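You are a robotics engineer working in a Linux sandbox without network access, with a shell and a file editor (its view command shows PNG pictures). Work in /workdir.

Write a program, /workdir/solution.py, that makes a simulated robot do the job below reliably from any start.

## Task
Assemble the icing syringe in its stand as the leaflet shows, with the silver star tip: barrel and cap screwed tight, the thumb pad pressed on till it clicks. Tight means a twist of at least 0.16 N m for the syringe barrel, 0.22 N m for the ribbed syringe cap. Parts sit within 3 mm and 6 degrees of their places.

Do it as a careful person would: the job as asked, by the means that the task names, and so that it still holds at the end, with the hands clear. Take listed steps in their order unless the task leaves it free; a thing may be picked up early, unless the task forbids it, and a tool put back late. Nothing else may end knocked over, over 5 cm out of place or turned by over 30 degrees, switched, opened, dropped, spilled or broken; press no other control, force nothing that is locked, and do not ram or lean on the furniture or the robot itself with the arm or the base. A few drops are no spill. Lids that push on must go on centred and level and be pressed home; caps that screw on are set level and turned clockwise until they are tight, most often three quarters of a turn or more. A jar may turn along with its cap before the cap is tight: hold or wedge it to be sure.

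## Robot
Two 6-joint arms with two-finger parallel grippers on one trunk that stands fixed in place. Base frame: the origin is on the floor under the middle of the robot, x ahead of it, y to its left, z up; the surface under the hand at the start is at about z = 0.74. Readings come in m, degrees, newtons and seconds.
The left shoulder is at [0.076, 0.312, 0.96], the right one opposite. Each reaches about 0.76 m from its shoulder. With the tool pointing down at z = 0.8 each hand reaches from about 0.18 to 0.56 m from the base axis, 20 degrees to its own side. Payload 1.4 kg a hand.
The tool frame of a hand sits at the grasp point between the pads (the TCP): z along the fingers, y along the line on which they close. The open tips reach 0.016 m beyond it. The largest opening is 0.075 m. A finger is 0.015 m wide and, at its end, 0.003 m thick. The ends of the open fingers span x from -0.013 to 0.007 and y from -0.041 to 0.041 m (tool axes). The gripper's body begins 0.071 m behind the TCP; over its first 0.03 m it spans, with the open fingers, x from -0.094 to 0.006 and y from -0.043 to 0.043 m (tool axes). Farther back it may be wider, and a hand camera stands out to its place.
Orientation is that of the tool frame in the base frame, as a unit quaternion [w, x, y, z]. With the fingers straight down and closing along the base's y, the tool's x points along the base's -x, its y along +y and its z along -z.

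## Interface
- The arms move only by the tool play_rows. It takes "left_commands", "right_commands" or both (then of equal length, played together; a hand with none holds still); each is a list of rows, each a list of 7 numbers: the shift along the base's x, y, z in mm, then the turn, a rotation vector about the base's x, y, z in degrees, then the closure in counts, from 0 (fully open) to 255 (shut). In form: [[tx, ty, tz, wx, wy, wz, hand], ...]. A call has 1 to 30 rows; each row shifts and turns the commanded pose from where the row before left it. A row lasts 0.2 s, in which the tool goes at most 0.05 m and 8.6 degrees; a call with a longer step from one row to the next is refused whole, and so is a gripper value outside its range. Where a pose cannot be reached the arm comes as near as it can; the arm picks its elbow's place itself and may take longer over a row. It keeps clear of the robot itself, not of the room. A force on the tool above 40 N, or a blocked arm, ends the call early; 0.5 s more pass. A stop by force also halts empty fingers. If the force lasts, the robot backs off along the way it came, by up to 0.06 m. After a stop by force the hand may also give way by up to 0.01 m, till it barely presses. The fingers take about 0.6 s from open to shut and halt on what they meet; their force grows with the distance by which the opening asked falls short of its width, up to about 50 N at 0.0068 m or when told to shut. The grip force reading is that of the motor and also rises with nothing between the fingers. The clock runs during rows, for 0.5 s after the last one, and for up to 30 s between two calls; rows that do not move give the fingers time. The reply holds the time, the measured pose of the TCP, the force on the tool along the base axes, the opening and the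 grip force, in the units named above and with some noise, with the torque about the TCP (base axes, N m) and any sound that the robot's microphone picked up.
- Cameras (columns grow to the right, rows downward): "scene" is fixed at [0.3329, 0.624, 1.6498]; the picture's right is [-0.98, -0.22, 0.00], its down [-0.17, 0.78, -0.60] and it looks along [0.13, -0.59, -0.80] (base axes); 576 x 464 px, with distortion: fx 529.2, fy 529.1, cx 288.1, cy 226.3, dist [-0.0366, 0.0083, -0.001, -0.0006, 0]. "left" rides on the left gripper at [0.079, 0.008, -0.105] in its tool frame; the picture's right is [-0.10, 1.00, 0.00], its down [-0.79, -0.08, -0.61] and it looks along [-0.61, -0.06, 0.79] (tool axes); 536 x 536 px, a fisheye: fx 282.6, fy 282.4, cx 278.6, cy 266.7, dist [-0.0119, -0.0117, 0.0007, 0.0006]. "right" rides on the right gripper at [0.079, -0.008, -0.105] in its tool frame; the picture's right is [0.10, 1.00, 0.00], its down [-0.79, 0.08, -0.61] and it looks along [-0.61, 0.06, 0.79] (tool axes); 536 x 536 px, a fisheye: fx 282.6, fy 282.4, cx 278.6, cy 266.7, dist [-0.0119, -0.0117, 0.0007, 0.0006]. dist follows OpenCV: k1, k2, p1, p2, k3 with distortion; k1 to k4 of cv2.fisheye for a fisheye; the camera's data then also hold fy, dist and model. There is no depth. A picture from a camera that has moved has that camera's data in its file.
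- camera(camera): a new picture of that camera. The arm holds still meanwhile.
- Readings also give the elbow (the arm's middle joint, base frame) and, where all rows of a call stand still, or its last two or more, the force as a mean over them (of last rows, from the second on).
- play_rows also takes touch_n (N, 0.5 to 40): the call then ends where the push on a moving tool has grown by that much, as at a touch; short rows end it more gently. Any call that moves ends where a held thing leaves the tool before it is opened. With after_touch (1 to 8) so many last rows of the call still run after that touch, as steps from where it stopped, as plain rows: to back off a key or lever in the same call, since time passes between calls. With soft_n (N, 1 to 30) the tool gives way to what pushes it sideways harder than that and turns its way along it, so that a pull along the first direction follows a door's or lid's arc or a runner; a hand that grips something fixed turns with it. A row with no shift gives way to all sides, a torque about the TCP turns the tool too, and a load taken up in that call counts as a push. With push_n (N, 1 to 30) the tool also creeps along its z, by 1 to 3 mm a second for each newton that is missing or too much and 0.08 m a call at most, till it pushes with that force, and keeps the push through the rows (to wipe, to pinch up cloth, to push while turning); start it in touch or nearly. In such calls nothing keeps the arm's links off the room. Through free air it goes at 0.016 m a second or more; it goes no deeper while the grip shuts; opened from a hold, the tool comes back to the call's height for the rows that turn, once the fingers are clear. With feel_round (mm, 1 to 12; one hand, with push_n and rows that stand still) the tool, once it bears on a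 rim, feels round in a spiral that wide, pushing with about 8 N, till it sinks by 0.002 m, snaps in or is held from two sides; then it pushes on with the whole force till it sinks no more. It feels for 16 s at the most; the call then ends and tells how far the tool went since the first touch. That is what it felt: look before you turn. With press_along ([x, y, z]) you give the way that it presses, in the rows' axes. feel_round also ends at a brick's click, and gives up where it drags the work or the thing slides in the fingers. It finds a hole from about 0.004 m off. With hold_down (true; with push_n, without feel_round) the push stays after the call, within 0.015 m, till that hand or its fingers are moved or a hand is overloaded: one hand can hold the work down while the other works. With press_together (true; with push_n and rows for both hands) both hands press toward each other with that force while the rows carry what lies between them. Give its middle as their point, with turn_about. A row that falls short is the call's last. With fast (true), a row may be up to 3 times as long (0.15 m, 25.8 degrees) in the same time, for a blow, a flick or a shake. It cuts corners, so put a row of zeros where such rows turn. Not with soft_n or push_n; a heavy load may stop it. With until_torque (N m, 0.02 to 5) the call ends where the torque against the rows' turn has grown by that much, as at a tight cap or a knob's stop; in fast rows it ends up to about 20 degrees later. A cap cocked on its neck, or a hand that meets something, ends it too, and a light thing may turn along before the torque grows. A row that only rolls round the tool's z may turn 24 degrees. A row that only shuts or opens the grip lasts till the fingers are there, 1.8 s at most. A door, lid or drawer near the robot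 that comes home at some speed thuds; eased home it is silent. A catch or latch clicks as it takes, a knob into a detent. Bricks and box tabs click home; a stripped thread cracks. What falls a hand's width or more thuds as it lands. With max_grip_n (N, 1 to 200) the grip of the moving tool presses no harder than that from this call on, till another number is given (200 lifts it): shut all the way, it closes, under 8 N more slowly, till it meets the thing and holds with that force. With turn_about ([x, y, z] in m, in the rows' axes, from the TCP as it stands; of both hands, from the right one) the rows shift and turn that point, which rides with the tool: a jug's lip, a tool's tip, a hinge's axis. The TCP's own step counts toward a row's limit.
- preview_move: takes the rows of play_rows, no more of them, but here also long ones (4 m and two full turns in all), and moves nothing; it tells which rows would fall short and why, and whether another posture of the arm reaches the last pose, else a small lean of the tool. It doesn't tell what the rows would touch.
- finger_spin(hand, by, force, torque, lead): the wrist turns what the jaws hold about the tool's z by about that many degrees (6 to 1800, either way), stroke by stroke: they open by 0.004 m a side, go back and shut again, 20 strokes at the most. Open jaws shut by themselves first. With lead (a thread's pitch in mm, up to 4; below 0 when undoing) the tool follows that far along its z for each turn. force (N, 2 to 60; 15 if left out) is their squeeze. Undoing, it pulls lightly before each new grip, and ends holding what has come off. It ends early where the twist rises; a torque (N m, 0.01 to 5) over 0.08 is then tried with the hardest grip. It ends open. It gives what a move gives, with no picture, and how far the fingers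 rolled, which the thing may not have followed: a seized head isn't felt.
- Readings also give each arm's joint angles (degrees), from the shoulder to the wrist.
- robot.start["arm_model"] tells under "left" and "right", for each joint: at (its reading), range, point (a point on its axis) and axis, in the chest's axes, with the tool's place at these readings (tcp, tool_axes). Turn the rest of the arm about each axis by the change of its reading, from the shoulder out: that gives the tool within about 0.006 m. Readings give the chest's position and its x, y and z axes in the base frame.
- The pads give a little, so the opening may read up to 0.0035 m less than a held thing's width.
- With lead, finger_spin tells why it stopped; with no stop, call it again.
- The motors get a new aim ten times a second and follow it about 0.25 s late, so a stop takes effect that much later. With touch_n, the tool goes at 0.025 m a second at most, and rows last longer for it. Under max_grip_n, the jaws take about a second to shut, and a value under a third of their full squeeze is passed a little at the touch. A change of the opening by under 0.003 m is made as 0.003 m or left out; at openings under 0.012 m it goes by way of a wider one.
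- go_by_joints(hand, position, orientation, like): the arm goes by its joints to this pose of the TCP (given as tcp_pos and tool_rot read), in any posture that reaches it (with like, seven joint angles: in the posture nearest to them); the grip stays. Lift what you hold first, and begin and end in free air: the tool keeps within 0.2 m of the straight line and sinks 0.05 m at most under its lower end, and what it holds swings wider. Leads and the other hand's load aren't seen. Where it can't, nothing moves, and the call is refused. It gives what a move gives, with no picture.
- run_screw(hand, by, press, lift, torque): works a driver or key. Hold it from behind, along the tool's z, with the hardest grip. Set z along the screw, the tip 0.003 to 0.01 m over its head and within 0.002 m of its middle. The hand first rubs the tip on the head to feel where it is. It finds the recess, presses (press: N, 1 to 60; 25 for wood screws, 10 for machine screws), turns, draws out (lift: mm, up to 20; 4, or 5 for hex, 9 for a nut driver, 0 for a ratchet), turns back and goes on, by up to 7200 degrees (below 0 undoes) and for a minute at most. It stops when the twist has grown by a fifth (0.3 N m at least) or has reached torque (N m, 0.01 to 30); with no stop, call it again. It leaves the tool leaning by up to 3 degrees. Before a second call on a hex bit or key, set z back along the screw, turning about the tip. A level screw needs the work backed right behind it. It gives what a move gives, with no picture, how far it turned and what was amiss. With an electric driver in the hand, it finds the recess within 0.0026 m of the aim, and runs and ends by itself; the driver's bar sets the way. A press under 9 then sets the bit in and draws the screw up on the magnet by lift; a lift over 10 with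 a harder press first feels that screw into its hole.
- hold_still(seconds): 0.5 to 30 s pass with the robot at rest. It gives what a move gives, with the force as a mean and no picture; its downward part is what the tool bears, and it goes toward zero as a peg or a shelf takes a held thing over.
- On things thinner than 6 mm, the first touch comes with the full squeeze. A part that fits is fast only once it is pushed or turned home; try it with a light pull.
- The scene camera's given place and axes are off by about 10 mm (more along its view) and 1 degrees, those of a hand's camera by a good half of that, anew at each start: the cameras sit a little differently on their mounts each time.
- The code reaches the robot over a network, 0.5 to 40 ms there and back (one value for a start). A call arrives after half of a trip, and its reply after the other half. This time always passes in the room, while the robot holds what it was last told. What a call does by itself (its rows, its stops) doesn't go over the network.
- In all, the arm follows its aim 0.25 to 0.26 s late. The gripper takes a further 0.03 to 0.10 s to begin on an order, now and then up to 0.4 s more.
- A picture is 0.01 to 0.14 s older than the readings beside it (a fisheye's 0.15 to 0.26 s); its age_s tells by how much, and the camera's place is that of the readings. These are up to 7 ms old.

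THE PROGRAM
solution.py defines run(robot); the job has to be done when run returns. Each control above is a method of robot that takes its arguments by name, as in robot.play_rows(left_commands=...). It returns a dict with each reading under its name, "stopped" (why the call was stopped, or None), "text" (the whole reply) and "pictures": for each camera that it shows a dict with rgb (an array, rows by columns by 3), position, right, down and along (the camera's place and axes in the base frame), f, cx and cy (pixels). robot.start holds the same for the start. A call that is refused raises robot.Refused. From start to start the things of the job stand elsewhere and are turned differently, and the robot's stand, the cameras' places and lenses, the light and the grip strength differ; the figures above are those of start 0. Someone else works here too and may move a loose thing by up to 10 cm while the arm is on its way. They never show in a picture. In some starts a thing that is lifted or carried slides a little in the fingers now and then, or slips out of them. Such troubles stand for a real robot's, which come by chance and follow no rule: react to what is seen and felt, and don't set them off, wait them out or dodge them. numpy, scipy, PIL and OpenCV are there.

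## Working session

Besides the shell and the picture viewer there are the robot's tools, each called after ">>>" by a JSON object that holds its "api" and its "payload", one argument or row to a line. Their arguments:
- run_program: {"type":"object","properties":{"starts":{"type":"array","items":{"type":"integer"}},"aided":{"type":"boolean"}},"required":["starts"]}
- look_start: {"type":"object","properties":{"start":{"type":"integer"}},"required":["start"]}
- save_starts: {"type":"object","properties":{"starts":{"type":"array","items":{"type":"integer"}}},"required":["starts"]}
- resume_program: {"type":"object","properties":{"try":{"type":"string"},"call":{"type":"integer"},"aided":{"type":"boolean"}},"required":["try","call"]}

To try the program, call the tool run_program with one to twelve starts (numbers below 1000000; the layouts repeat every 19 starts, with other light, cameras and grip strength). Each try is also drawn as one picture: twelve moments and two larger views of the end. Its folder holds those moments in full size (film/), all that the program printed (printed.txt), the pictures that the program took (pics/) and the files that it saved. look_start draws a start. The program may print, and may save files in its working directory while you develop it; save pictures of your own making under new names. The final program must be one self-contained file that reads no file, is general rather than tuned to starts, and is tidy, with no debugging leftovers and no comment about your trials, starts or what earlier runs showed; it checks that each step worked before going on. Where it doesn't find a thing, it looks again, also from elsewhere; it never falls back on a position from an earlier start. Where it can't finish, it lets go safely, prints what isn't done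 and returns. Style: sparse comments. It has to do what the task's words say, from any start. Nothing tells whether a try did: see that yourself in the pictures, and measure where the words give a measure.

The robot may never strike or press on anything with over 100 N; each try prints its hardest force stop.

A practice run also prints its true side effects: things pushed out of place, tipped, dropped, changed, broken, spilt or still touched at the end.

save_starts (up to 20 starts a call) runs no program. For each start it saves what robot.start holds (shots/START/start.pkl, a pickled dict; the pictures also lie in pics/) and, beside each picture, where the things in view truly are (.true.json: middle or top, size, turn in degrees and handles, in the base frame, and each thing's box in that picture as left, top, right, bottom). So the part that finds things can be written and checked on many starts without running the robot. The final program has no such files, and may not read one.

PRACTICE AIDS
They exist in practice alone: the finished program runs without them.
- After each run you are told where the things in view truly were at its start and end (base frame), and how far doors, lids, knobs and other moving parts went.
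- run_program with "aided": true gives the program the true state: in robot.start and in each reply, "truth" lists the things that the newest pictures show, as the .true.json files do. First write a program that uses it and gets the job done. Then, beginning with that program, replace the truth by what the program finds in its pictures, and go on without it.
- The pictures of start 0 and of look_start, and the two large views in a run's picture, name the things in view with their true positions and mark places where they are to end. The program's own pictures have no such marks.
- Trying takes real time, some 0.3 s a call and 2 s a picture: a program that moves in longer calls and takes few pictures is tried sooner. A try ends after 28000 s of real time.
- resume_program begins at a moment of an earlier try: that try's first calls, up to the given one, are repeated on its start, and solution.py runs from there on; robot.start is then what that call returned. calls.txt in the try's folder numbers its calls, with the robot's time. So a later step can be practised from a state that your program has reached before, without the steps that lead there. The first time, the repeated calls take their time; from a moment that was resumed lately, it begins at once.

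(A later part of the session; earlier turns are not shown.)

```bash
cd /workdir && cat src/scene.py src/belief.py src/view.py
```

```text
from arm import *
from find import *

WOOD = np.float32([5.13, 5.0, 4.74])


class Scene:
    def __init__(self, robot):
        self.belief = Belief()
        self.arms = [Arm(robot, side, self.belief) for side in ('left', 'right')]
        self.things = {name: Thing(name, shape, self.belief) for name, shape in shapes().items()}
        views = [self.calibrate(arm, View(robot.start['pictures'][arm.side])) for arm in self.arms]
        self.find_board(views)
        for arm, view in zip(self.arms, views):
            self.see(arm, view)

    def __getitem__(self, name):
        return self.things[name]

    def other(self, arm):
        return self.arms[arm is self.arms[0]]

    def calibrate(self, arm, view):
        """Find the camera's place on the hand, and its colour cast from the bare table."""
        arm.mount = fit_mount([view], arm.side)
        self.prepare(arm, view)
        uv = view.project(grid(np.arange(0.27, 0.38, 0.005), np.arange(-0.45, 0.45, 0.01), [TABLE]))
        seen = sample(view.free, uv)[0] > 0.99
        arm.cast = view.cast = np.median(np.log(sample(view.image, uv)[0][seen] + 12), 0) - WOOD
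        return view

    def prepare(self, arm, view):
        view.cast, view.pose = arm.cast, arm.pose @ arm.mount
        view.free *= 1 - hand_mask(view, arm.mount, arm.gap)
        return view

    def find_board(self, views):
        P = grid(np.arange(-0.125, 0.13, 0.025), np.arange(-0.4875, 0.5, 0.025), [0])
        sign = np.where((abs(P[:, 0]) < 0.07) & (abs(P[:, 1]) < 0.4), 1, -1)
        places = grid(np.arange(0.38, 0.68, 0.01), np.arange(-0.25, 0.25, 0.01), [BOARD])
        score = sum(sample((v.cue('blue') - v.cue('wood')) * v.free, v.project(places[:, None] + P)) @ sign for v in views)
        T = pose(p=places[np.argmax(score)])
        self['board'].put(T, spread(np.array([30, 30, 0]), np.array([0, 0, 0.3])))
        for name in ('table', 'block', 'plain tip'):
            self[name].put(T, spread(0, 0), self['board'])

    def see(self, arm, view):
        """Correct the belief with one picture."""
        other, eye = self.other(arm), view.pose[:3, 3]
        back = inv(other.pose)
        hand = lambda P, eye: hand_hides(apply(back, P), apply(back, eye), other.gap)
        things = [t for t in self.things.values() if t.known]
        things = [t for t in things if angle(t.centre - eye, view.pose[:3, 2]) < 62 + deg(t.size / norm(t.centre - eye))]
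        solid = [t for t in things if not t.shape.clear and t.name != 'table']
        screens = [[screen(s) for s in solid if s is not t and overlap(s, t, eye)] + [hand] for t in things]
        belief, x, P, best = self.belief, self.belief.x, self.belief.P, (-1,)
        for doubt in (0, 1.5, 4):
            belief.x, belief.P = x.copy(), P.copy()
            belief.fade(arm.offsets, 1, doubt * (arm.DRIFT + rad(0.1)))
            sightings = [Sighting(view, *pair) for pair in zip(things, screens)]
            absorb(belief, arm, sightings)
            weights = np.array([min(s.count, 80) * (s.thing is not arm.held) for s in sightings])
            fit = (weights @ [min(s.score, 0.6) for s in sightings] + 10) / (weights.sum() + 20)
            note('      fit', doubt, fit)
            best = max(best, (fit - 0.03 * (doubt > 0), sightings, belief.x, belief.P), key=lambda b: b[0])
            if fit > 0.42:
                break
        _, sightings, belief.x, belief.P = best
        view.pose, view.sightings = arm.pose @ arm.mount, {s.thing.name: s for s in sightings}
        view.on_board = inv(self['board'].pose) @ view.pose
        view.load = arm.held and view.project(apply(arm.held.pose, arm.held.shape.P))
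        seen(self, arm, view)
        return view

    def freedom(self, thing):
        """How a part may have shifted unnoticed: between the jaws, or on what it stands on."""
        if thing.parent in self.arms:
            return spread(np.array([2, 0.5, 2]), np.array([1.5, 4, 1.5]))
        upright = abs(thing.pose[2, 2]) > 0.999
        return spread(np.array([2, 2, 0.5]), np.array([1, 1, 5])) if upright else spread(2, 5)

    def nearby(self, view, thing, most=28):
        """The believed pose, and those close to it in which a part's outline shows best."""
        frame = thing.parent.pose if thing.parent in self.arms else pose(spin(X, np.pi / 2), thing.centre)
        steps, angles = np.linspace(-0.018, 0.018, 25), rad(np.arange(-most, most + 1, 4))
        shifts = grid(steps, [0], steps) @ frame[:3, :3].T
        turned = frame @ pose(spin(Y, angles)) @ inv(frame) @ thing.pose
        total, weight = np.swapaxes([view.match(thing, T, shifts, view.free, 150) for T in turned], 0, 1)
        fit = total / (weight + 0.1) - 4 * norm(shifts, axis=1) - 4 / most * abs(angles[:, None])
        peaks = np.flatnonzero(fit.ravel() == ndimage.maximum_filter(fit.reshape(-1, 25, 25), 3).ravel())
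        best = np.unravel_index(peaks[np.argsort(-fit.flat[peaks])[:5]], fit.shape)
        return [thing.pose, *shifted(turned[best[0]], shifts[best[1]])]

    def reconsider(self, arm, view, thing, guesses, sigma, inertia=0):
        """Try other poses of a thing against a picture, and keep the one that fits clearly best.
        With inertia, a pose has to fit the better the farther off it is."""
        belief, usual = self.belief, view.sightings[thing.name]
        first = thing.base, belief.x, belief.P
        best, ends = (usual.score + 0.08, usual, *first), np.outer([0, thing.height], Z)
        were = apply(thing.pose, ends)
        for T in guesses:
            belief.x, belief.P = first[1].copy(), first[2].copy()
            thing.put(T, sigma, thing.parent)
            trial = Sighting(view, thing, usual.screens)
            absorb(belief, arm, [trial])
            note('      guess', thing.name, usual.score, trial.score, trial.count, offset(T, thing.pose))
            merit = trial.score - inertia * min(norm(apply(thing.pose, ends) - were, axis=1).mean(), 0.015)
            if merit > best[0] and trial.count > 0.6 * usual.count:
                best = merit, trial, thing.base, belief.x, belief.P
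        view.sightings[thing.name], thing.base, belief.x, belief.P = best[1:]

    def locate(self, views):
        """Find the leaflet and the loose parts: where they were if they still show there, else anywhere on the table."""
        for view in views:
            view.pose = self['board'].pose @ view.on_board
            if view.load is not None:
                cv2.fillConvexPoly(view.free, cv2.convexHull(np.int32(view.load)), 0)
        search, doubtful = Search(views, [self[name] for name in ('table', 'board', 'block', 'plain tip')]), []

        def accept(thing, merit, T):
            note('found', thing.name, merit, None if T is None else T[:3, 3], tru(self, thing.name, room=T))
            thing.merit = merit
            if merit < 0.45:
                thing.forget()
            else:
                self.lay(thing, T, spread(3, 4) if thing.name in RESTS else spread(4, 1))
                for part in self.things.values():
                    if thing in (part, part.parent):
                        search.claim(part)

        for thing in map(self.things.get, ('leaflet', *RESTS)):
            if thing.parent in (None, self['board']):
                found = search.again(thing) if thing.known else (0, None)
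                accept(thing, *found) if found[0] > 0.6 and found[0] > 0.8 * thing.merit else doubtful.append((thing, found))
        for thing, found in doubtful:
            fresh = search.part(thing) if thing.name in RESTS else search.leaflet(thing, self['board'])
            accept(thing, *max(found, fresh, key=lambda f: f[0]))

    def lay(self, thing, T, sigma):
        """Note a part as lying loose. One that stands about level on the table or the board is taken to do so exactly."""
        up = np.sign(T[2, 2]) * T[:3, 2]
        level = nudged(T @ pose(p=thing.middle), np.r_[0, 0, 0, rotvec(align(up, Z))]) @ pose(p=-thing.middle)
        lowest = apply(level, thing.shape.P)[:, 2].min()
        sunk = lowest - (BOARD if lowest > TABLE + 0.005 else TABLE)
        if angle(up, Z) < (6 if thing.size > 0.05 else 9) and abs(sunk) < 0.004:
            T, sigma = shifted(level, -sunk * Z), np.minimum(sigma, [1, 1, 0.0004, 0.02, 0.02, 1])
        thing.put(T, sigma, self['board'])

    def attach(self, thing, arm, G):
        """Note a part as held: the jaws have centred it and turned it square to them."""
        T = inv(arm.pose) @ thing.pose
        held = apply(inv(G), [0, 0, 0]) - inv(G)[:3, 2] * inv(G)[:3, 2].dot(inv(G)[:3, 3])
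        point, axis = apply(T @ G, held), unit(T[:3, 2] * [1, 0, 1])
        R = align(inv(G)[:3, 2], axis) @ inv(G)[:3, :3]
        thing.put(arm.pose @ pose(R, point * [1, 0, 1] - R @ apply(G, held)), spread(np.array([1.5, 0.3, 1.5]), np.array([1.5, 3, 1.5])), arm)
        arm.held = thing
from parts import *
from hand import *


class Belief:
    """One Gaussian over the errors of the arms and the poses of the things."""

    def __init__(self):
        self.x, self.P = np.zeros(0), np.zeros((0, 0))

    def claim(self, sigma):
        self.x, self.P = np.r_[self.x, 0 * sigma], block_diag(self.P, np.diag(sigma ** 2))
        return slice(len(self.x) - len(sigma), len(self.x))

    def fade(self, slot, keep, sigma):
        self.x[slot] *= keep
        self.P[slot] *= np.reshape(keep, (-1, 1))
        self.P[:, slot] *= keep
        self.P[slot, slot] += np.diag(sigma ** 2)


class Thing:
    def __init__(self, name, shape, belief):
        self.name, self.shape, self.belief = name, shape, belief
        self.middle = shape.box.mean(0)
        self.size = norm(shape.skin - self.middle, axis=1).max()
        self.height = shape.box[1, 2]
        self.slot = belief.claim(np.zeros(6))
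        self.base = self.parent = None
        self.merit = 0.0

    @property
    def colour(self):
        """The colour to look for; that of the roll is washed out by the barrel."""
        return None if self.name == 'roll' and getattr(self.parent, 'name', '') == 'stand' else COLOURS.get(self.name)

    @property
    def known(self):
        return self.base is not None

    def put(self, T, sigma, parent=None):
        """Set the pose, given in the room's frame. The thing then rides on its parent, a thing or an arm."""
        self.parent = parent
        self.base = (T if parent is None else inv(parent.pose) @ T) @ pose(p=self.middle)
        self.belief.fade(self.slot, 0, sigma)

    def forget(self):
        self.base = self.parent = None

    def loosen(self, sigma):
        self.belief.fade(self.slot, 1, sigma)

    @property
    def pose(self):
        T = nudged(self.base, self.belief.x[self.slot]) @ pose(p=-self.middle)
        return T if self.parent is None else self.parent.pose @ T

    @property
    def centre(self):
        return apply(self.pose, self.middle)

    def contours(self, eye):
        """The solid's contours; the roll is soft, and flatter while it is held."""
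        P, *rest = self.shape.contours(eye)
        if self.name == 'roll' and hasattr(self.parent, 'gap'):
            across = self.base[1, :3]
            P = P - np.outer(P @ across, across) * max(0.98 - self.parent.gap / 0.032, 0)
        return [P, *rest]

    def jacobian(self):
        J = np.zeros((6, len(self.belief.x))) if self.parent is None else self.parent.jacobian()
        J[:, self.slot] = twists(np.eye(3) if self.parent is None else self.parent.pose[:3, :3], self.centre)
        return J


class Sighting:
    """The edges of one solid in one picture."""

    def __init__(self, view, thing, screens=()):
        self.view, self.thing, self.screens = view, thing, screens
        self.eye, self.reach, self.score, self.count = None, 40.0, 0.0, 0.0

    def outline(self, T, C):
        """The contour points in view, found anew when the viewpoint has changed."""
        C = inv(T) @ C
        if self.eye is None or angle(C[:3, 3] - self.thing.middle, self.eye - self.thing.middle) > 0.7:
            self.eye, points = C[:3, 3], self.thing.contours(C[:3, 3])
            uv = self.view.lens.project(apply(inv(C), points[0]))
            keep = np.zeros(len(uv), bool) if not len(uv) else sample(self.view.free, uv)[0] > 0.5
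            if self.thing.name == 'table':
                keep &= points[3] == 0
            for hides in self.screens:
                if keep.any():
                    keep[keep] = ~hides(apply(T, points[0][keep]), apply(T, self.eye))
            self.points = [v[keep] for v in points]
            self.weight = np.minimum(1, 0.11 * self.thing.shape.step / norm(self.points[0] - self.eye, axis=1))
            self.count = self.weight.sum()
        return self.points

    def measure(self, T, C, reach, play=1):
        """What the edges say about the solid's motion, as information on a twist of the room's frame."""
        points = self.outline(T, C)
        if self.count < 4:
            self.score = 0.0
            return np.zeros((6, 6)), np.zeros(6)
        P, gain, shift, merit = self.view.edges(inv(T) @ C, points, reach, self.view.cue(self.thing.colour))
        P, gain = apply(T, P), gain @ T[:3, :3].T
        self.rows = np.c_[gain, np.cross(P, gain)]
        plain = points[3] != 1
        weight = self.weight * merit * np.where(plain, 1, 0.6 if reach < 4 else 0.1)
        H, g = normal_equations(self.rows, shift, weight, reach)
        centre = apply(T, self.thing.middle)
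        A = twists(np.eye(3), centre) * spread(0.7 * norm(centre - C[:3, 3]), 0.1)
        K = np.linalg.inv(np.eye(6) + H @ A @ A.T)
        left = shift - self.rows @ np.linalg.solve(H + np.linalg.inv(play ** 2 * A @ A.T), g)
        self.score = np.average(np.minimum(merit / 0.3, 1) * np.exp(-left ** 2), weights=self.weight * (plain + 0.3))
        return K @ H, K @ g


def screen(thing):
    """A test for which points the thing hides from an eye."""
    back, shape = inv(thing.pose), thing.shape
    return lambda P, eye: shape.hides(apply(back, P), apply(back, eye))


def overlap(a, b, eye):
    near = [max(norm(t.centre - eye), t.size) for t in (a, b)]
    return angle(a.centre - eye, b.centre - eye) < deg(np.arcsin(a.size / near[0]) + np.arcsin(b.size / near[1]))


def absorb(belief, arm, sightings):
    """Update the belief from one picture. Things that do not show where they are expected are left out."""
    x0, P0 = belief.x.copy(), belief.P
    P, used = P0, list(sightings)
    for turn in range(14):
        C, moves = arm.pose @ arm.mount, arm.jacobian()
        H, g, before = np.zeros_like(P0), np.zeros_like(x0), belief.x
        for s in used:
            T, J = s.thing.pose, s.thing.jacobian() - moves
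            if turn == 0:
                s.measure(T, C, 2)
            if s.count >= 4:
                doubt = np.sqrt(np.mean(np.sum(s.rows @ (J @ P @ J.T) * s.rows, 1)))
                s.reach = np.clip(2.5 * doubt, max(2, 0.6 * s.reach if turn else 3), s.reach)
                h, b = s.measure(T, C, s.reach)
                trust = 1 if s.thing.colour or s.reach < 6 else 0.3
                H, g = H + trust * J.T @ h @ J, g + trust * J.T @ b
        P = np.linalg.solve(np.eye(len(x0)) + P0 @ H, P0)
        step = x0 + P @ (g + H @ (before - x0)) - before
        belief.x = before + step
        if all(s.reach == 2 for s in used if s.count >= 4):
            good = [s for s in used if s.score > 0.3]
            if len(good) == len(used) and step @ H @ step < 3:
                break
            used = good
    belief.P = (P + P.T) / 2
from shape import *
from lens import *

TONES = np.float32([[1 / 3, 1.22, 0.71], [1 / 3, 0, -1.42], [1 / 3, -1.22, 0.71]])


def sample(image, uv):
    uv = np.float32(uv).reshape(-1, *uv.shape[-2:])
    return cv2.remap(image, uv[..., 0], uv[..., 1], cv2.INTER_LINEAR, borderMode=cv2.BORDER_REPLICATE)


class View:
    def __init__(self, pic):
        self.lens = Lens(pic)
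        self.rgb = pic['rgb']
        self.image = cv2.GaussianBlur(np.float32(pic['rgb']), (0, 0), 0.6)
        self.cast = np.zeros(3, np.float32)
        self.cues = {}
        v, u = np.indices(self.image.shape[:2])
        self.free = np.float32(np.hypot(u - self.lens.c[0], v - self.lens.c[1]) < 290)
        self.free[:2] = self.free[-2:] = self.free[:, :2] = self.free[:, -2:] = 0

    def project(self, P):
        return self.lens.project(apply(inv(self.pose), P))

    def cue(self, colour):
        """How well each pixel fits a named colour, from 0 to 1. Odd is whatever is neither board nor table."""
        if not self.cues:
            r, g, b = np.moveaxis(np.log(self.image + 12) - self.cast, 2, 0)
            u, w = r - g, b - g
            self.cues = dict(blue=ramp(w - u, -0.02, 0.12) * ramp(u, 0.1, 0) * ramp(g, 3.7, 4.0),
                             wood=ramp(u - w, 0.2, 0.3) * ramp(u, -0.02, 0.05) * ramp(u, 0.33, 0.23),
                             pink=ramp(u, 0.22, 0.38) * ramp(w, -0.25, -0.1),
                             green=ramp(u, 0.03, -0.05) * ramp(w, -0.18, -0.33),
                             white=ramp(u - w, 0.33, 0.22) * ramp(u - w, -0.14, -0.04) * ramp(abs(u), 0.2, 0.12)
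                             * ramp(g, 4.2, 4.55), odd=1)
            tone = cv2.GaussianBlur(np.dstack([u, w, g]), (0, 0), 0.8)
            for ground, usual in (('blue', [-0.11, 0.1, 4.5]), ('wood', [0.13, -0.26, 5.0])):
                bare = tone[::3, ::3][(self.cues[ground] * self.free)[::3, ::3] > 0.9]
                d = tone - np.float32(np.median(bare, 0) if len(bare) > 100 else usual)
                self.cues['odd'] *= np.maximum.reduce([ramp(np.hypot(d[..., 0], d[..., 1]), 0.04, 0.1),
                                                       ramp(d[..., 2], 0.25, 0.4), ramp(d[..., 2], -0.6, -0.9)])
        return self.cues.get(colour)

    def grain(self):
        """Strength and direction (as a doubled angle) of edges and of dark lines, blurred for a coarse search."""
        if 'grain' not in self.cues:
            log = np.log(self.image + 25)
            gx, gy = (cv2.Sobel(log, -1, *d, scale=0.125) for d in ((1, 0), (0, 1)))
            size = np.sqrt(np.mean(gx * gx + gy * gy, 2))
            field = np.dstack([np.mean(gx * gx - gy * gy, 2), np.mean(2 * gx * gy, 2)])
            xx, xy, yy = (cv2.Sobel(log[..., 1], -1, *d, scale=0.25) for d in ((2, 0), (1, 1), (0, 2)))
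            bend = np.dstack([xx - yy, 2 * xy]) * ramp(xx + yy, 0, 0.02)[..., None]
            self.cues['grain'] = cv2.GaussianBlur(np.dstack([field / (size * (size + 0.04) + 1e-6)[..., None],
                                                             3 * bend / (norm(bend, axis=2, keepdims=True) + 0.04)]), (0, 0), 1.5)
        return self.cues['grain']

    def frame(self, C, contours):
        """Contour points as pixels, with their outward direction and their pixel shift per metre of motion."""
        P, tangent, out = contours[:3]
        probes = P + np.concatenate([np.stack([0 * P, tangent, out]), 0 * P + np.eye(3)[:, None]]) * 1e-4
        uv = self.lens.project(apply(inv(C), probes))
        across = unit(uv[1] - uv[0])[:, ::-1] * [1, -1]
        across *= np.where(np.sum(across * (uv[2] - uv[0]), 1) < 0, -1, 1)[:, None]
        return uv[0], across, np.sum((uv[3:] - uv[0]) * across, -1).T / 1e-4

    def match(self, thing, T, shifts, mask, count=50):
        """For each shift of pose T, how well the thing's outline fits and how much of it is in sight."""
        C = inv(T) @ self.pose
        points = thing.contours(C[:3, 3])
        points = [v[points[3] != 1 if thing.colour else slice(None)] for v in points]
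        points = [v[::len(v) // count + 1] for v in points]
        across = np.float32(self.frame(C, points)[1])
        uv = self.project(apply(T, points[0]) + shifts[:, None])
        turn = np.stack([across[:, 0] ** 2 - across[:, 1] ** 2, 2 * across.prod(1)], 1)
        turn = np.c_[turn * (points[3] < 2)[:, None], turn * (points[3] == 2)[:, None]]
        cue, seen, outline = self.cue(thing.colour or 'odd'), sample(mask, uv), points[3] == 0
        step = sum(sample(cue, uv - k * across) - sample(cue, uv + k * across) for k in (1.5, 4)) / 2
        fit = 2 * np.mean(seen * np.sum(sample(self.grain(), uv) * turn, 2), 1)
        return np.array([fit + seen * step @ outline / (len(outline) if thing.shape.clear else sum(outline) + 1), seen.mean(1)])

    def edges(self, C, contours, reach, cue=None):
        """Look across each contour point for its edge. C is the camera's pose in the points' frame.
        Gives the points, the pixel shift per metre of their motion, the shift found and how sure it is."""
        uv, across, gain = self.frame(C, contours)
        along, kind = across[:, ::-1] * [1, -1], contours[3]
        h = 0.5 if reach < 7 else 1.0
        s = np.arange(-np.ceil(reach) - 2, np.ceil(reach) + 2.01, h)
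        line = uv[:, None] + s[:, None] * across[:, None]
        left, middle, right = (sample(self.image, line + k * along[:, None]) @ TONES for k in (-1.2, 0, 1.2))
        profile = (left + middle + right) / 3
        level = ndimage.uniform_filter1d(profile[..., 0], int(8 / h) + 1, axis=1) + 25
        strength = np.sqrt(np.gradient(profile, h, axis=1) ** 2 @ np.ones(3, np.float32)) / level
        askew = np.sqrt((right - left) ** 2 @ np.ones(3, np.float32)) / 2.4 / level
        if np.any(kind == 2):
            ridge = ndimage.gaussian_filter1d(profile[..., 0], 0.9 / h, axis=1, order=2) / h ** 2 / level
            strength = np.where(kind[:, None] == 2, 2.5 * np.maximum(ridge, 0), strength)
            askew[kind == 2] *= 0.5
        merit = strength / (strength + 0.06) / (1 + (2 * askew / (strength + 0.01)) ** 4)
        if cue is not None:
            c, k = sample(cue, line), int(2 / h)
            inside, outside = np.roll(c, k, 1), np.roll(c, -k, 1)
            merit *= np.where(kind[:, None] == 0, (0.15 + 0.85 * inside) * (1 - 0.7 * outside), 0.6)
        peak = (strength > np.roll(strength, 1, 1)) & (strength >= np.roll(strength, -1, 1)) & (abs(s) <= reach)
        merit *= peak * (sample(self.free, line) > 0.99)
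        i = np.argmax(merit * np.exp(-(s / reach) ** 2), 1).clip(1, len(s) - 2)
        n = np.arange(len(uv))
        a, b, c = (strength[n, i + k] for k in (-1, 0, 1))
        shift = s[i] + h * np.clip(0.5 * (a - c) / np.minimum(a - 2 * b + c, -1e-9), -1, 1)
        return contours[0], gain, shift, merit[n, i]


def normal_equations(rows, shift, weight, reach):
    """Robust least squares of edge shifts: the information matrix and vector."""
    weight = weight / (1 + (shift / (0.4 * reach)) ** 2) / (0.5 * reach) ** 2
    return rows.T @ (rows * weight[:, None]), rows.T @ (weight * shift)
```

```bash
cd /workdir && cat src/arm.py src/route.py src/devlog.py
```

```text
from belief import *
from chain import *

NONE = np.zeros(6)
STAND_WEIGHT = 14


class Arm:
    """One arm. Poses are true ones in the room's frame; joint angles are those that the motors read."""
    STIFFNESS = np.array([80, 80, 80, 12, 10, 10])
    GRAIN = rad([0.08, 0.3, 0.22, 0.3, 0.3, 0.3])
    STICK = rad([0, 0.1, 0.05, 0.22, 0.2, 0.25])
    DRIFT = rad([0.15, 0.05, 0.05, 0.5, 0.5, 0.35])
    PIVOT = pose(p=[0.5, 0, 0.8])

    def __init__(self, robot, side, belief):
        self.robot, self.side, self.belief = robot, side, belief
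        self.sign = 1 if side == 'left' else -1
        self.chain = Chain(robot.start['arm_model'][side], side)
        self.offsets = belief.claim(rad([0.5, 0.15, 0.15, 3, 1.5, 3]))
        self.drift = belief.claim(self.DRIFT)
        self.sag = belief.claim(NONE)
        self.footing = belief.claim(spread(np.array([10, 4, 3]), 0.5))
        self.mount, self.cast = MOUNTS[side], np.zeros(3, np.float32)
        self.closure, self.held, self.width, self.clicked = 0, None, 0.0, False
        self.limits = self.chain.range + rad([[0.5, 0.5, 20, 0.5, 0.5, 0.5], [-0.5] * 6])
        self.read(robot.start)
        self.aim, self.seen_at = self.chain.forward(self.q), self.q

    def read(self, reply):
        self.reply = reply
        q = self.chain.angles(reply[self.side + '_joint angles'])
        J = self.chain.jacobian(q)[:3]
        miss = reply[self.side + '_tcp_pos'] - self.chain.forward(q)[:3, 3]
        self.q = q + J.T @ np.linalg.solve(J @ J.T + 0.01 * np.eye(3), miss)
        self.gap = reply[self.side + '_finger_gap']
        self.force = np.array(reply[self.side + '_force'])
        self.clicked |= any(sound in reply.get('text', '') for sound in ('snap', 'click'))

    def errors(self):
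        x = self.belief.x
        return nudged(self.PIVOT, x[self.footing]) @ inv(self.PIVOT), x[self.offsets] + x[self.drift] + x[self.sag]

    def links(self, q):
        W, error = self.errors()
        points, axes, T = self.chain.links(q + error)
        return apply(W, points), axes @ W[:3, :3].T, W @ T

    def solve(self, T):
        W, error = self.errors()
        return self.chain.inverse(inv(W) @ T, error)

    @property
    def pose(self):
        return self.links(self.q)[2]

    def jacobian(self):
        points, axes, _ = self.links(self.q)
        J = np.zeros((6, len(self.belief.x)))
        J[:, self.offsets] = J[:, self.drift] = J[:, self.sag] = np.c_[np.cross(points, axes), axes].T
        J[:, self.footing] = twists(np.eye(3), self.PIVOT[:3, 3])
        return J

    def motion_at(self, point, q=None):
        """How a point that rides with the hand shifts, and the hand turns, with each joint."""
        points, axes, _ = self.links(self.q if q is None else q)
        return np.c_[np.cross(axes, point - points), axes].T

    def picture(self):
        view = View(self.robot.camera(camera=self.side)['pictures'][self.side])
        way = norm(self.q - self.seen_at)
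        keep = np.full(6, np.exp(-way ** 2 - 0.2 * way))
        keep[0] *= 0.5 if abs(self.q - self.seen_at)[0] > rad(0.1) else 0.97
        self.belief.fade(self.drift, keep, self.DRIFT * np.sqrt(1.01 - keep ** 2))
        self.belief.fade(self.sag, 0, self.DRIFT * 3 * self.heavy)
        self.seen_at = self.q
        return view

    @property
    def heavy(self):
        return bool(self.held) and self.held.name == 'stand'

    def commands(self, q, way, push=NONE, point=(0, 0, 0)):
        """Motor aims that lead each joint by its friction, bear the load and push with a wrench at a point of the tool."""
        points, axes, T = self.links(q)
        torques = self.torques(points, axes, apply(T, np.array([point])), np.asarray(push))
        if self.heavy:
            torques += self.torques(points, axes, apply(T @ inv(self.pose), self.held.centre[None]), np.r_[STAND_WEIGHT * Z, 0, 0, 0])
        width, middle = self.chain.friction(q, torques)
        return np.clip(q + middle + way * width + torques / self.STIFFNESS, *self.limits)

    @staticmethod
    def torques(points, axes, point, wrench):
        return np.sum(axes * (np.cross(point - points, wrench[..., None, :3]) + wrench[..., None, 3:]), -1)

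    def go(self, command):
        """Give the motors one aim, in absolute terms. Close to the other hand only rows are accepted."""
        aim = self.chain.forward(command)
        quaternion = Rotation.from_matrix(aim[:3, :3]).as_quat()[[3, 0, 1, 2]]
        try:
            self.read(self.robot.go_by_joints(hand=self.side, position=aim[:3, 3].tolist(), orientation=quaternion.tolist()))
        except self.robot.Refused:
            note('REFUSED')
            return self.play(command[None])
        self.aim = self.chain.forward(self.q) if self.reply['stopped'] else aim
        return not self.reply['stopped']

    def relax(self):
        self.go(self.commands(self.q, 0))

    def play(self, commands):
        """Play motor aims, one a row. Tells whether they all ran."""
        rows, aims = [], [self.aim]
        for T in self.chain.forward(commands):
            d = offset(aims[-1], T)
            n = int(max(norm(d[:3]) / 0.045, deg(norm(d[3:])) / 8)) + 1
            rows += [[*map(float, d[:3] * 1000 / n), *map(float, deg(d[3:]) / n), self.closure]] * n
            aims += [nudged(aims[-1], d * (i + 1) / n) for i in range(n)]
        for i in range(0, len(rows), 30):
            self.read(self.robot.play_rows(**{self.side + '_commands': rows[i:i + 30]}))
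            if self.reply['stopped'] or 'out of reach' in self.reply['text']:
                self.aim = self.chain.forward(self.q)
                return False
        self.aim = aims[-1]
        return True

    def follow(self, path, push=NONE, point=(0, 0, 0), rest=True):
        """Go through joint angles, pushing all the while, and then let the joints rest."""
        ways, anchor, way = [], self.q, np.zeros(6)
        for q, ahead in zip(path, [*path[1:], path[-1]]):
            moves = abs(ahead - anchor) > self.GRAIN / 2
            way, anchor = np.where(moves, np.sign(ahead - anchor), way), np.where(moves, q, anchor)
            ways.append(way)
        commands = self.commands(path, np.array(ways), push, point)
        if self.heavy:
            # Rows would count the long lead of the motors as a blocked arm.
            done = all(map(self.go, commands[(len(path) - 1) % 2::2]))
        else:
            done = self.play(np.array([*commands, commands[-1], *[commands[-1], self.commands(path[-1], 0)] * rest]))
        record(self, path, commands, ways, push, rest, done)
        if not done:
            self.relax()
        note('      follow', self.side[0], len(path), 'miss', np.round(deg(self.q - path[-1]), 2).tolist(), 'way', way.astype(int).tolist(), 'F', self.force.tolist(), 'bend', int(deg(self.q[2]) + 76))
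        return done

    def line(self, goal, step=0.008, start=None):
        """Joint angles along a straight line to a pose, and their least slack."""
        start = self.pose if start is None else start
        d = offset(start, goal)
        n = int(max(norm(d[:3]) / step, norm(d[3:]) / step * 0.15)) + 1
        path, slack = self.solve(np.array([nudged(start, d * (i + 1) / n) for i in range(n)]))
        return path, slack.min()

    def sweep(self, goal, start=None):
        """Joint angles along an eased straight line of the joints."""
        start = self.q if start is None else start
        n = int(np.max(deg(abs(goal - start)) / [3, 3, 3, 5, 5, 7])) + 2
        t = np.arange(1, n + 1) / n
        return start + np.outer(0.6 * t + 0.4 * (0.5 - 0.5 * np.cos(np.pi * t)), goal - start)

    def settle(self, goal, point, allow, slant=False, tries=6):
        """Bring a point of the hand within the allowed error, moving only such joints as help.
        With slant, what counts is where the point would land if the shoulder alone lowered it."""
        choices = (np.arange(1, 64)[:, None] >> np.arange(6)) & 1
        for _ in range(tries + 1):
            here = apply(self.pose @ inv(goal), point)
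            J, W = self.motion_at(here), np.eye(6)
            if slant:
                W[:2, 2] = -J[:2, 1] / J[2, 1]
            miss = W @ np.r_[point - here, offset(self.pose, goal)[3:]] / allow
            note('      settle', miss * allow)
            if abs(miss).max() < 1 or _ == tries:
                return abs(miss).max() < 1
            J = W @ J / allow[:, None] * choices[:, None]
            Jt = np.swapaxes(J, 1, 2)
            steps = np.linalg.solve(Jt @ J + np.eye(6) / rad(3) ** 2, (Jt @ miss)[..., None])[..., 0]
            steps = np.sign(steps) * np.maximum(abs(steps), self.GRAIN) * choices
            cost = np.sum(((J @ steps[..., None])[..., 0] - miss) ** 2, 1) + np.sum((J * self.GRAIN * 0.6) ** 2, (1, 2))
            step = steps[np.argmin(cost)]
            self.go(self.commands(self.q + step + np.sign(step) * self.STICK, np.sign(step)))
            self.relax()

    def counts(self, gap):
        return int(np.clip(round((OPEN - gap) / OPEN * 255), 0, 255))

    def set_gap(self, gap, newtons=200):
        self.closure = self.counts(gap)
        self.read(self.robot.play_rows(**{self.side + '_commands': [[0] * 6 + [self.closure]]}, max_grip_n=newtons))
        if self.reply['stopped']:
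            self.relax()
from arm import *
from scipy.spatial import cKDTree


class Stuck(Exception):
    """A step cannot be done, or did not work."""


def hand_skin(gap):
    t = np.linspace(0, 1, 6)[:, None, None]
    corners = hand_corners(gap)
    pieces = corners[:11], corners[11:22], corners[22:58:3], corners[58::4]
    return np.concatenate([corners] + [(P * t + np.roll(P, k, 0) * (1 - t))[1:-1].reshape(-1, 3) for P in pieces for k in (2, 4)])


def link_points(arm, q):
    joints = arm.links(q)[0]
    t = np.linspace(0, 1, 7)[:, None]
    return np.concatenate([joints[..., None, 2, :] * (1 - t) + joints[..., None, 3, :] * t, joints[..., None, 4, :]], -2)


class Room:
    """What one arm has to keep clear of."""

    def __init__(self, scene, arm, skip=(), partner=True):
        self.arm, self.board = arm, scene['board']
        skip = [*skip, *filter(None, [arm.held, not partner and scene.other(arm).held])]
        things = [t for t in scene.things.values() if t.known and t.name not in ('table', 'board')
                  and t not in skip and not (t.parent in skip and t.parent.parent is arm)]
        clouds = [apply(t.pose, np.r_[t.shape.skin[:int(t.size * 8000)], t.shape.P[::4]]) for t in things]
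        clouds.append(grid([0.12, 0.16], np.arange(-0.45, 0.46, 0.025), np.arange(0.74, 0.92, 0.025)))
        self.cloud, self.links = np.concatenate(clouds), np.full((1, 3), 9.0)
        self.tree = cKDTree(self.cloud)
        if partner:
            other = scene.other(arm)
            self.add(apply(other.pose, hand_skin(other.gap)), link_points(other, other.q))

    def add(self, hand, links):
        self.cloud, self.links = np.r_[self.cloud, hand], np.r_[self.links, links]
        self.tree = cKDTree(self.cloud)

    def height(self, P):
        """How far the lowest of each set of points is from the board and the table."""
        beside = (abs(P - self.board.pose[:3, 3])[..., :2] - self.board.shape.box[1, :2]).max(-1)
        return np.minimum(P[..., 2] - TABLE, np.maximum(P[..., 2] - BOARD, beside - 0.002)).min(-1)

    def around(self, T, gap):
        """How far the hand at each pose is from other things."""
        middle = apply(T, np.array([[-0.02, 0, -0.07]]))[:, 0]
        cloud = self.cloud[cKDTree(middle).query(self.cloud, distance_upper_bound=0.19)[0] < 1]
        room = hand_distance(apply(inv(T), self.links), gap).min(1) - 0.05
        if len(cloud):
            room = np.minimum(room, hand_distance(apply(np.float32(inv(T)), np.float32(cloud)), gap).min(1))
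        return np.minimum(room, 0.05)

    def clearance(self, q):
        """The least distance of the arm and its load from everything else."""
        arm, T, links = self.arm, self.arm.links(q)[2], link_points(self.arm, q)
        rooms = [self.around(T, arm.gap), self.height(apply(T, hand_corners(arm.gap))), self.height(links) - 0.045,
                 self.tree.query(links, distance_upper_bound=0.1)[0].min(1) - 0.045,
                 norm(links[:, :, None] - self.links, axis=-1).min((1, 2)) - 0.11]
        if arm.held:
            P = apply(T @ inv(arm.pose) @ arm.held.pose, arm.held.shape.skin[:120])
            rooms += [self.height(P) - 0.002, self.tree.query(P, distance_upper_bound=0.05)[0].min(1) - 0.004]
        return np.min(rooms, 0)

    def route(self, goal):
        """Joint angles along a clear way to the goal."""
        arm, best = self.arm, (-1, None)
        ends = np.array([arm.q, goal])
        places, rooms = arm.links(ends)[2][:, :3, 3], 0.7 * self.clearance(ends) - 0.001
        for stops in self.detours(goal):
            stops = np.clip([*stops, goal], *(arm.chain.range + [[0.03], [-0.03]]))
            path = np.concatenate([arm.sweep(b, a) for a, b in zip([arm.q, *stops], stops)])
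            fine = np.concatenate([path, (path[1:] + path[:-1]) / 2])
            away = norm(arm.links(fine)[2][:, None, :3, 3] - places, axis=2)
            spare = np.min(self.clearance(fine) - np.minimum(0.025, (rooms + 0.25 * away).min(1)))
            best = max(best, (spare, path), key=lambda b: b[0])
            if spare > 0:
                break
        if best[0] < -0.008:
            raise Stuck('no clear way for the %s arm' % arm.side)
        return best[1]

    def detours(self, goal):
        arm = self.arm

        def above(q, rise):
            T = arm.links(q)[2]
            up, slack = arm.solve(shifted(T, rise * (Z + 0.3 * unit((arm.chain.base - T[:3, 3]) * [1, 1, 0]))))
            return up if slack > 0 else q + rise * np.array([0, -2.5, 0.5, 0, 0, 0])

        yield []
        for rise in (0.04, 0.08, 0.14, 0.2):
            first, last = above(arm.q, rise), above(goal, rise)
            yield from ([above((arm.q + goal) / 2, rise)], [first], [last], [first, last])
        chance = np.random.default_rng(0)
        for _ in range(80):
            rises, t = chance.uniform(0, 0.15, 3), chance.uniform(0, 1, 6)
            between = arm.q * t + goal * (1 - t) + chance.normal(0, [0.2, 0.2, 0.2, 0.3, 0.2, 0])
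            yield [above(q, rise) for q, rise in zip((arm.q, between, goal), rises)]
"dev only: note() and seen() are injected as builtins"
import builtins,numpy as np,cv2,pickle,os,time,io
class Dev:
    out=None;calls=0;pics=0;t=0;echo=False;save=True;robot=None
def fmt(a):
    if isinstance(a,np.ndarray) and a.shape==(6,): return '[%.1f %.1f %.1f | %.1f %.1f %.1f]'%tuple(a*[1e3,1e3,1e3,57.3,57.3,57.3])
    if isinstance(a,np.ndarray): return np.array2string(a,precision=4,suppress_small=True,max_line_width=200)
    if isinstance(a,(float,np.floating)): return '%.4g'%a
    return str(a)
def note(*a):
    line='c%d t%.0f p%d  '%(Dev.calls,Dev.t,Dev.pics-1)+' '.join(fmt(x) for x in a)
    if Dev.out: Dev.out.write(line+'\n');Dev.out.flush()
    if Dev.echo: print(line)
def overlay(view,sc=1):
    from geo import apply
    im=cv2.resize(view.rgb[...,::-1],None,fx=sc,fy=sc,interpolation=cv2.INTER_CUBIC)
    for n,s in view.sightings.items():
        if s.eye is None or not len(s.points[0]): continue
        uv=view.project(apply(s.thing.pose,s.points[0]))
        for u,v in uv: cv2.circle(im,(int((u+.5)*sc),int((v+.5)*sc)),0,(0,255,0) if s.score>.3 else (0,0,255),-1)
    return cv2.rotate(im,cv2.ROTATE_180)
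def seen(scene,arm,view):
    Dev.pics+=1
    if Dev.out:
        os.makedirs('ov',exist_ok=True)
        cv2.imwrite('ov/%03d.jpg'%(Dev.pics-1),overlay(view,2),[1,88])
        note('   see',arm.side[0],' '.join('%s%.2f/%d'%(n[:3],s.score,s.count) for n,s in view.sightings.items() if s.count>=4 and n not in('plain tip',)))
        Dev.truth.update({NAMES.get(t['name'],t['name']):t for t in getattr(Dev,'last',{}).get('truth') or []})
NAMES={v:k for k,v in {'stand':'syringe stand','nose':'six-sided syringe nose','tip':'collared star tip','barrel':'syringe barrel','roll':'chilled buttercream roll','plunger':'syringe plunger','grip':'winged finger grip','cap':'ribbed syringe cap','pad':'thumb pad'}.items()}
Dev.truth={}
def tru(S,*names,room=None):
    "true and believed middle relative to the stand's foot, mm"
    Dev.truth.update({NAMES.get(t['name'],t['name']):t for t in getattr(Dev,'last',{}).get('truth') or []})
    if room is not None:
        t=Dev.truth.get(names[0]);from geo import apply,angle
        return '' if not t else 'err %s tilt %.0f true %d'%(np.round((apply(room,S[names[0]].middle)-t['centre'])*1000).astype(int).tolist(),angle(room[:3,2],[0,0,1]),t['tilt'])
    if 'stand' not in Dev.truth: return ''
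    o=np.array(Dev.truth['stand']['centre'])-[0,0,.032];out=''
    for n in names:
        t=Dev.truth.get(n)
        if t: out+=' %s true %s yaw %d tilt %d, believed %s'%(n,np.round((np.array(t['centre'])-o)*1000),t['yaw']-Dev.truth['stand']['yaw'],t['tilt'],np.round((S[n].centre-S['stand'].centre+[0,0,.032])*1000,1).tolist())
    return out
def record(arm,path,commands,ways,push,rest,done):
    if Dev.out: pickle.dump((arm.side,path[-1],commands[-1],ways[-1],push,rest,done,arm.heavy,arm.q,len(path),Dev.calls),open('follow.pkl','ab'))
builtins.record=record
builtins.tru=tru
builtins.note=note;builtins.seen=seen
class Proxy:
    def __init__(s,robot):
        s.r=robot;s.start=robot.start;s.Refused=robot.Refused
    def __getattr__(s,name):
        f=getattr(s.r,name)
        def call(**k):
            r=f(**k)
            if name=='camera' and getattr(Dev,'job',None):
                os.makedirs('st',exist_ok=True);pic=dict(r['pictures'][k['camera']]);pic['rgb']=cv2.imencode('.png',pic['rgb'])[1]
                pickle.dump((dumps(Dev.job),k['camera'],pic,r.get('truth')),open('st/%03d.pkl'%Dev.pics,'wb'))
            Dev.calls+=1;Dev.t=r.get('t',Dev.t);Dev.last=r
            odd=[l for l in r.get('text','').split('\n') if l and not l.startswith(('t:','left_','right_','chest','left joints allow','right joints allow','stops so far'))] if name!='camera' else []
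            if odd or r.get('stopped'): note('   TEXT',name,r.get('stopped'),' / '.join(odd)[:400])
            return r
        return call
def dumps(obj):
    from shape import Shape
    from parts import shapes
    from view import View
    f=io.BytesIO();p=pickle.Pickler(f);names={id(t.shape):n for n,t in (obj.scene if hasattr(obj,'scene') else obj).things.items()}
    p.persistent_id=lambda o:('shape',names[id(o)]) if isinstance(o,Shape) and id(o) in names else ('robot',0) if isinstance(o,Proxy) else ('none',0) if isinstance(o,View) else None
    p.dump(obj);return f.getvalue()
_S={}
def loads(b,robot=None):
    from parts import shapes
    if not _S: _S.update(shapes())
    u=pickle.Unpickler(io.BytesIO(b));u.persistent_load=lambda k:_S[k[1]] if k[0]=='shape' else robot if k[0]=='robot' else None
    return u.load()
def checkpoint(job,name):
    note('=== checkpoint',name)
    pickle.dump((dumps(job),Dev.calls,Dev.pics),open('ck_%s.pkl'%name,'wb'))
def restore(path,robot):
    b,Dev.calls,Dev.pics=pickle.load(open(path,'rb'));job=Dev.job=loads(b,robot);return job
def begin(robot):
    Dev.out=open('log.txt','w');return Proxy(robot)
builtins.checkpoint=checkpoint
def state(run,n):
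    "job, arm, view, truth as they were just before picture n was used"
    import glob;from view import View
    b,side,pic,truth=pickle.load(open(glob.glob('/workdir/runs/%s*'%run)[0]+'/st/%03d.pkl'%n,'rb'));pic['rgb']=cv2.imdecode(pic['rgb'],1)
    job=loads(b);arm=job.scene.arms[side=='right']
    class R:
        def camera(s,camera): return {'pictures':{camera:pic}}
    arm.robot=R()
    return job,arm,job.scene.prepare(arm,arm.picture()),{NAMES.get(t['name'],t['name']):t for t in truth or []}
def final(w):
    Dev.truth.update({NAMES.get(t['name'],t['name']):t for t in getattr(Dev,'last',{}).get('truth') or []})
    if 'stand' not in Dev.truth: return ''
    o=np.array(Dev.truth['stand']['centre'])-[0,0,.032];want=dict(nose=71,tip=68,barrel=132,roll=126,plunger=199,grip=173,cap=186,pad=243)
    bad=['%s%s'%(n,np.round((Dev.truth[n]['centre']-o)*1000-[0,0,z])) for n,z in want.items() if n in Dev.truth and np.linalg.norm((Dev.truth[n]['centre']-o)*1000-[0,0,z])>2.3]
    s='ALL IN PLACE' if not bad else 'OFF: '+' '.join(bad);note(s);return s
```

```bash
cd /workdir && cat src/parts.py ed.py sm.sh lg.sh; N=60 W=200 ./lg.sh 043_start6 0 0 >/dev/null; grep -n "checkpoint" runs/043_start6/log.txt runs/043_start13/log.txt
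```

```text
from shape import *

TABLE, BOARD = 0.74, 0.75


def polygon(r, n, start=0.0):
    return [(r * np.cos(a), r * np.sin(a)) for a in start + np.arange(n) * 2 * np.pi / n]


def hexagon(flats):
    return polygon(flats / np.sqrt(3), 6, np.pi / 6)


def rectangle(x0, x1, y0, y1):
    return [(x0, y0), (x1, y0), (x1, y1), (x0, y1)]


def wings(r, w, reach):
    a = np.arcsin(w / r)
    half = [(reach - w + w * np.cos(t), w * np.sin(t)) for t in np.linspace(-np.pi / 2, np.pi / 2, 13)]
    half += [(r * np.cos(t), r * np.sin(t)) for t in np.linspace(a, np.pi - a, 25)]
    return half + [(-x, -y) for x, y in half]


def shapes():
    posts = [([(0, 11), (3.7, 11), (3.7, 54), (0, 54)], p) for p in polygon(26.2, 6)]
    return {
        'table': Shape(prisms=[(rectangle(-322, 490, -681, 681), -40, -10)], step=15, voxel=5),
        'board': Shape(prisms=[(rectangle(-69.2, 69.2, -399.2, 399.2), -10, 0)], step=6, voxel=2),
        'block': Shape(prisms=[(rectangle(-20.1, 20.1, 162.2, 255.4), 0, 36)], step=2.5, voxel=1),
        'plain tip': Shape([([(0, 36), (9, 36), (9, 48), (12, 48), (12, 57), (8.5, 57), (8.5, 40), (0, 40)], (0, 237))]),
        'leaflet': Shape(prisms=[([(0, 0), (193, 0), (193, 3), (7, 3), (136, 262), (132, 265)], -210, 210)], step=8, voxel=2),
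        'stand': Shape([([(0, 0), (60, 0), (60, 14.5), (0, 14.5)],),
                        ([(13.8, 52), (32.1, 52), (32.1, 64), (18, 64), (18, 56), (13.8, 56)],)] + posts,
                       cuts=[(hexagon(40.5), 56, 64.01)], step=2),
        'nose': Shape([([(9.3, 0), (13, 0), (13, 18), (16.7, 18), (16.7, 29.9), (9.3, 29.9)],)],
                      [(hexagon(40), 0, 19.7)], [(polygon(9.6, 24), -1, 19.9)]),
        'tip': Shape([([(0, 0), (5.4, 0), (9.2, 35), (9.2, 44.1), (12, 44.1), (12, 53), (8.5, 53), (7, 20), (0, 20)],)]),
        'barrel': Shape([([(0, 0), (22, 0), (22, 92.3), (19.4, 92.3), (19.4, 112), (0, 112)],)],
                        lines=[(22, 25.4 + 14.06 * i) for i in range(5)], clear=True),
        'roll': Shape([([(0, 0), (13.4, 0), (16, 4), (16, 58), (13.4, 62), (0, 62)],)]),
        'plunger': Shape([([(0, 0), (14.5, 0), (16.5, 3), (16.5, 8.9), (6, 8.9), (6, 76), (3.9, 76), (3.9, 82),
                            (2.8, 84), (0, 84)],)]),
        'grip': Shape(prisms=[(wings(25.5, 9.2, 53), 0, 9)], cuts=[(polygon(19.6, 60), 0, 9)]),
        'cap': Shape([([(20, 0), (24.5, 0), (24.5, 17), (6.2, 17), (6.2, 15), (20, 15)],)]),
        'pad': Shape([([(4.4, 0), (8.8, 0), (8.8, 6), (16, 10.2), (16, 19.9), (0, 19.9), (0, 10), (4.4, 10)],)], step=1.2)}


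COLOURS = {'table': 'wood', 'board': 'blue', 'block': 'odd', 'leaflet': 'odd', 'stand': 'odd', 'nose': 'pink',
           'barrel': 'odd', 'roll': 'green', 'plunger': 'white', 'grip': 'pink', 'cap': 'white', 'pad': 'pink'}
def sub(f,a,b):
    f='/workdir/src/'+f+'.py';s=open(f).read();assert s.count(a)==1,(f,a,s.count(a));open(f,'w').write(s.replace(a,b))
def between(f,a,b,new):
    f='/workdir/src/'+f+'.py';s=open(f).read();assert s.count(a)==1,(f,a,s.count(a));i=s.index(a);j=s.index(b,i) if b else len(s);open(f,'w').write(s[:i]+new+s[j:])
#!/bin/bash
# sm.sh run [pattern]: one-line events of all starts of a run
for d in runs/$1*; do echo "== $d"; grep -E "${2:-STUCK|RETRY|MOVED|TIGHT|CHECK|TEXT|REFUSED|Error}" $d/log.txt | sed 's/, / /g;s/  */ /g;s/\.\]/]/g;s/\. / /g;s/believed/b/;s/ t[0-9]* p/ p/;s/ yaw -*[0-9]*//' | grep -v "None stops so far" | sed "s,np.float64,," | cut -c1-${3:-120} | head -${N:-14}; tail -1 $d/log.txt | cut -c1-60; grep -A12 Traceback $d/printed.txt | tail -5; done
#!/bin/bash
# lg.sh run_start from_call to_call [pattern to drop] : short log
awk -v a=${2:-0} -v b=${3:-99999} '{n=substr($1,2)+0} n>=a&&n<=b' runs/$1*/log.txt | grep -v -E "${4:- see | follow | settle | guess | fit }" | sed 's/, / /g;s/  */ /g;s/\.\]/]/g;s/\. / /g;s/believed/b/;s/ t[0-9]* p/ p/;s/ yaw -*[0-9]*//' | grep -v "None stops so far" | cut -c1-${W:-150} | head -${N:-60}
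runs/043_start6/log.txt:5:c0 t0 p1  === checkpoint nose
runs/043_start6/log.txt:231:c96 t153 p27  === checkpoint tip
runs/043_start6/log.txt:307:c131 t196 p35  === checkpoint barrel
runs/043_start6/log.txt:574:c276 t458 p58  === checkpoint roll
runs/043_start6/log.txt:661:c309 t514 p66  === checkpoint plunger
runs/043_start6/log.txt:766:c342 t566 p74  === checkpoint grip
runs/043_start13/log.txt:5:c0 t0 p1  === checkpoint nose
runs/043_start13/log.txt:309:c124 t219 p39  === checkpoint tip
runs/043_start13/log.txt:482:c187 t316 p54  === checkpoint barrel
```

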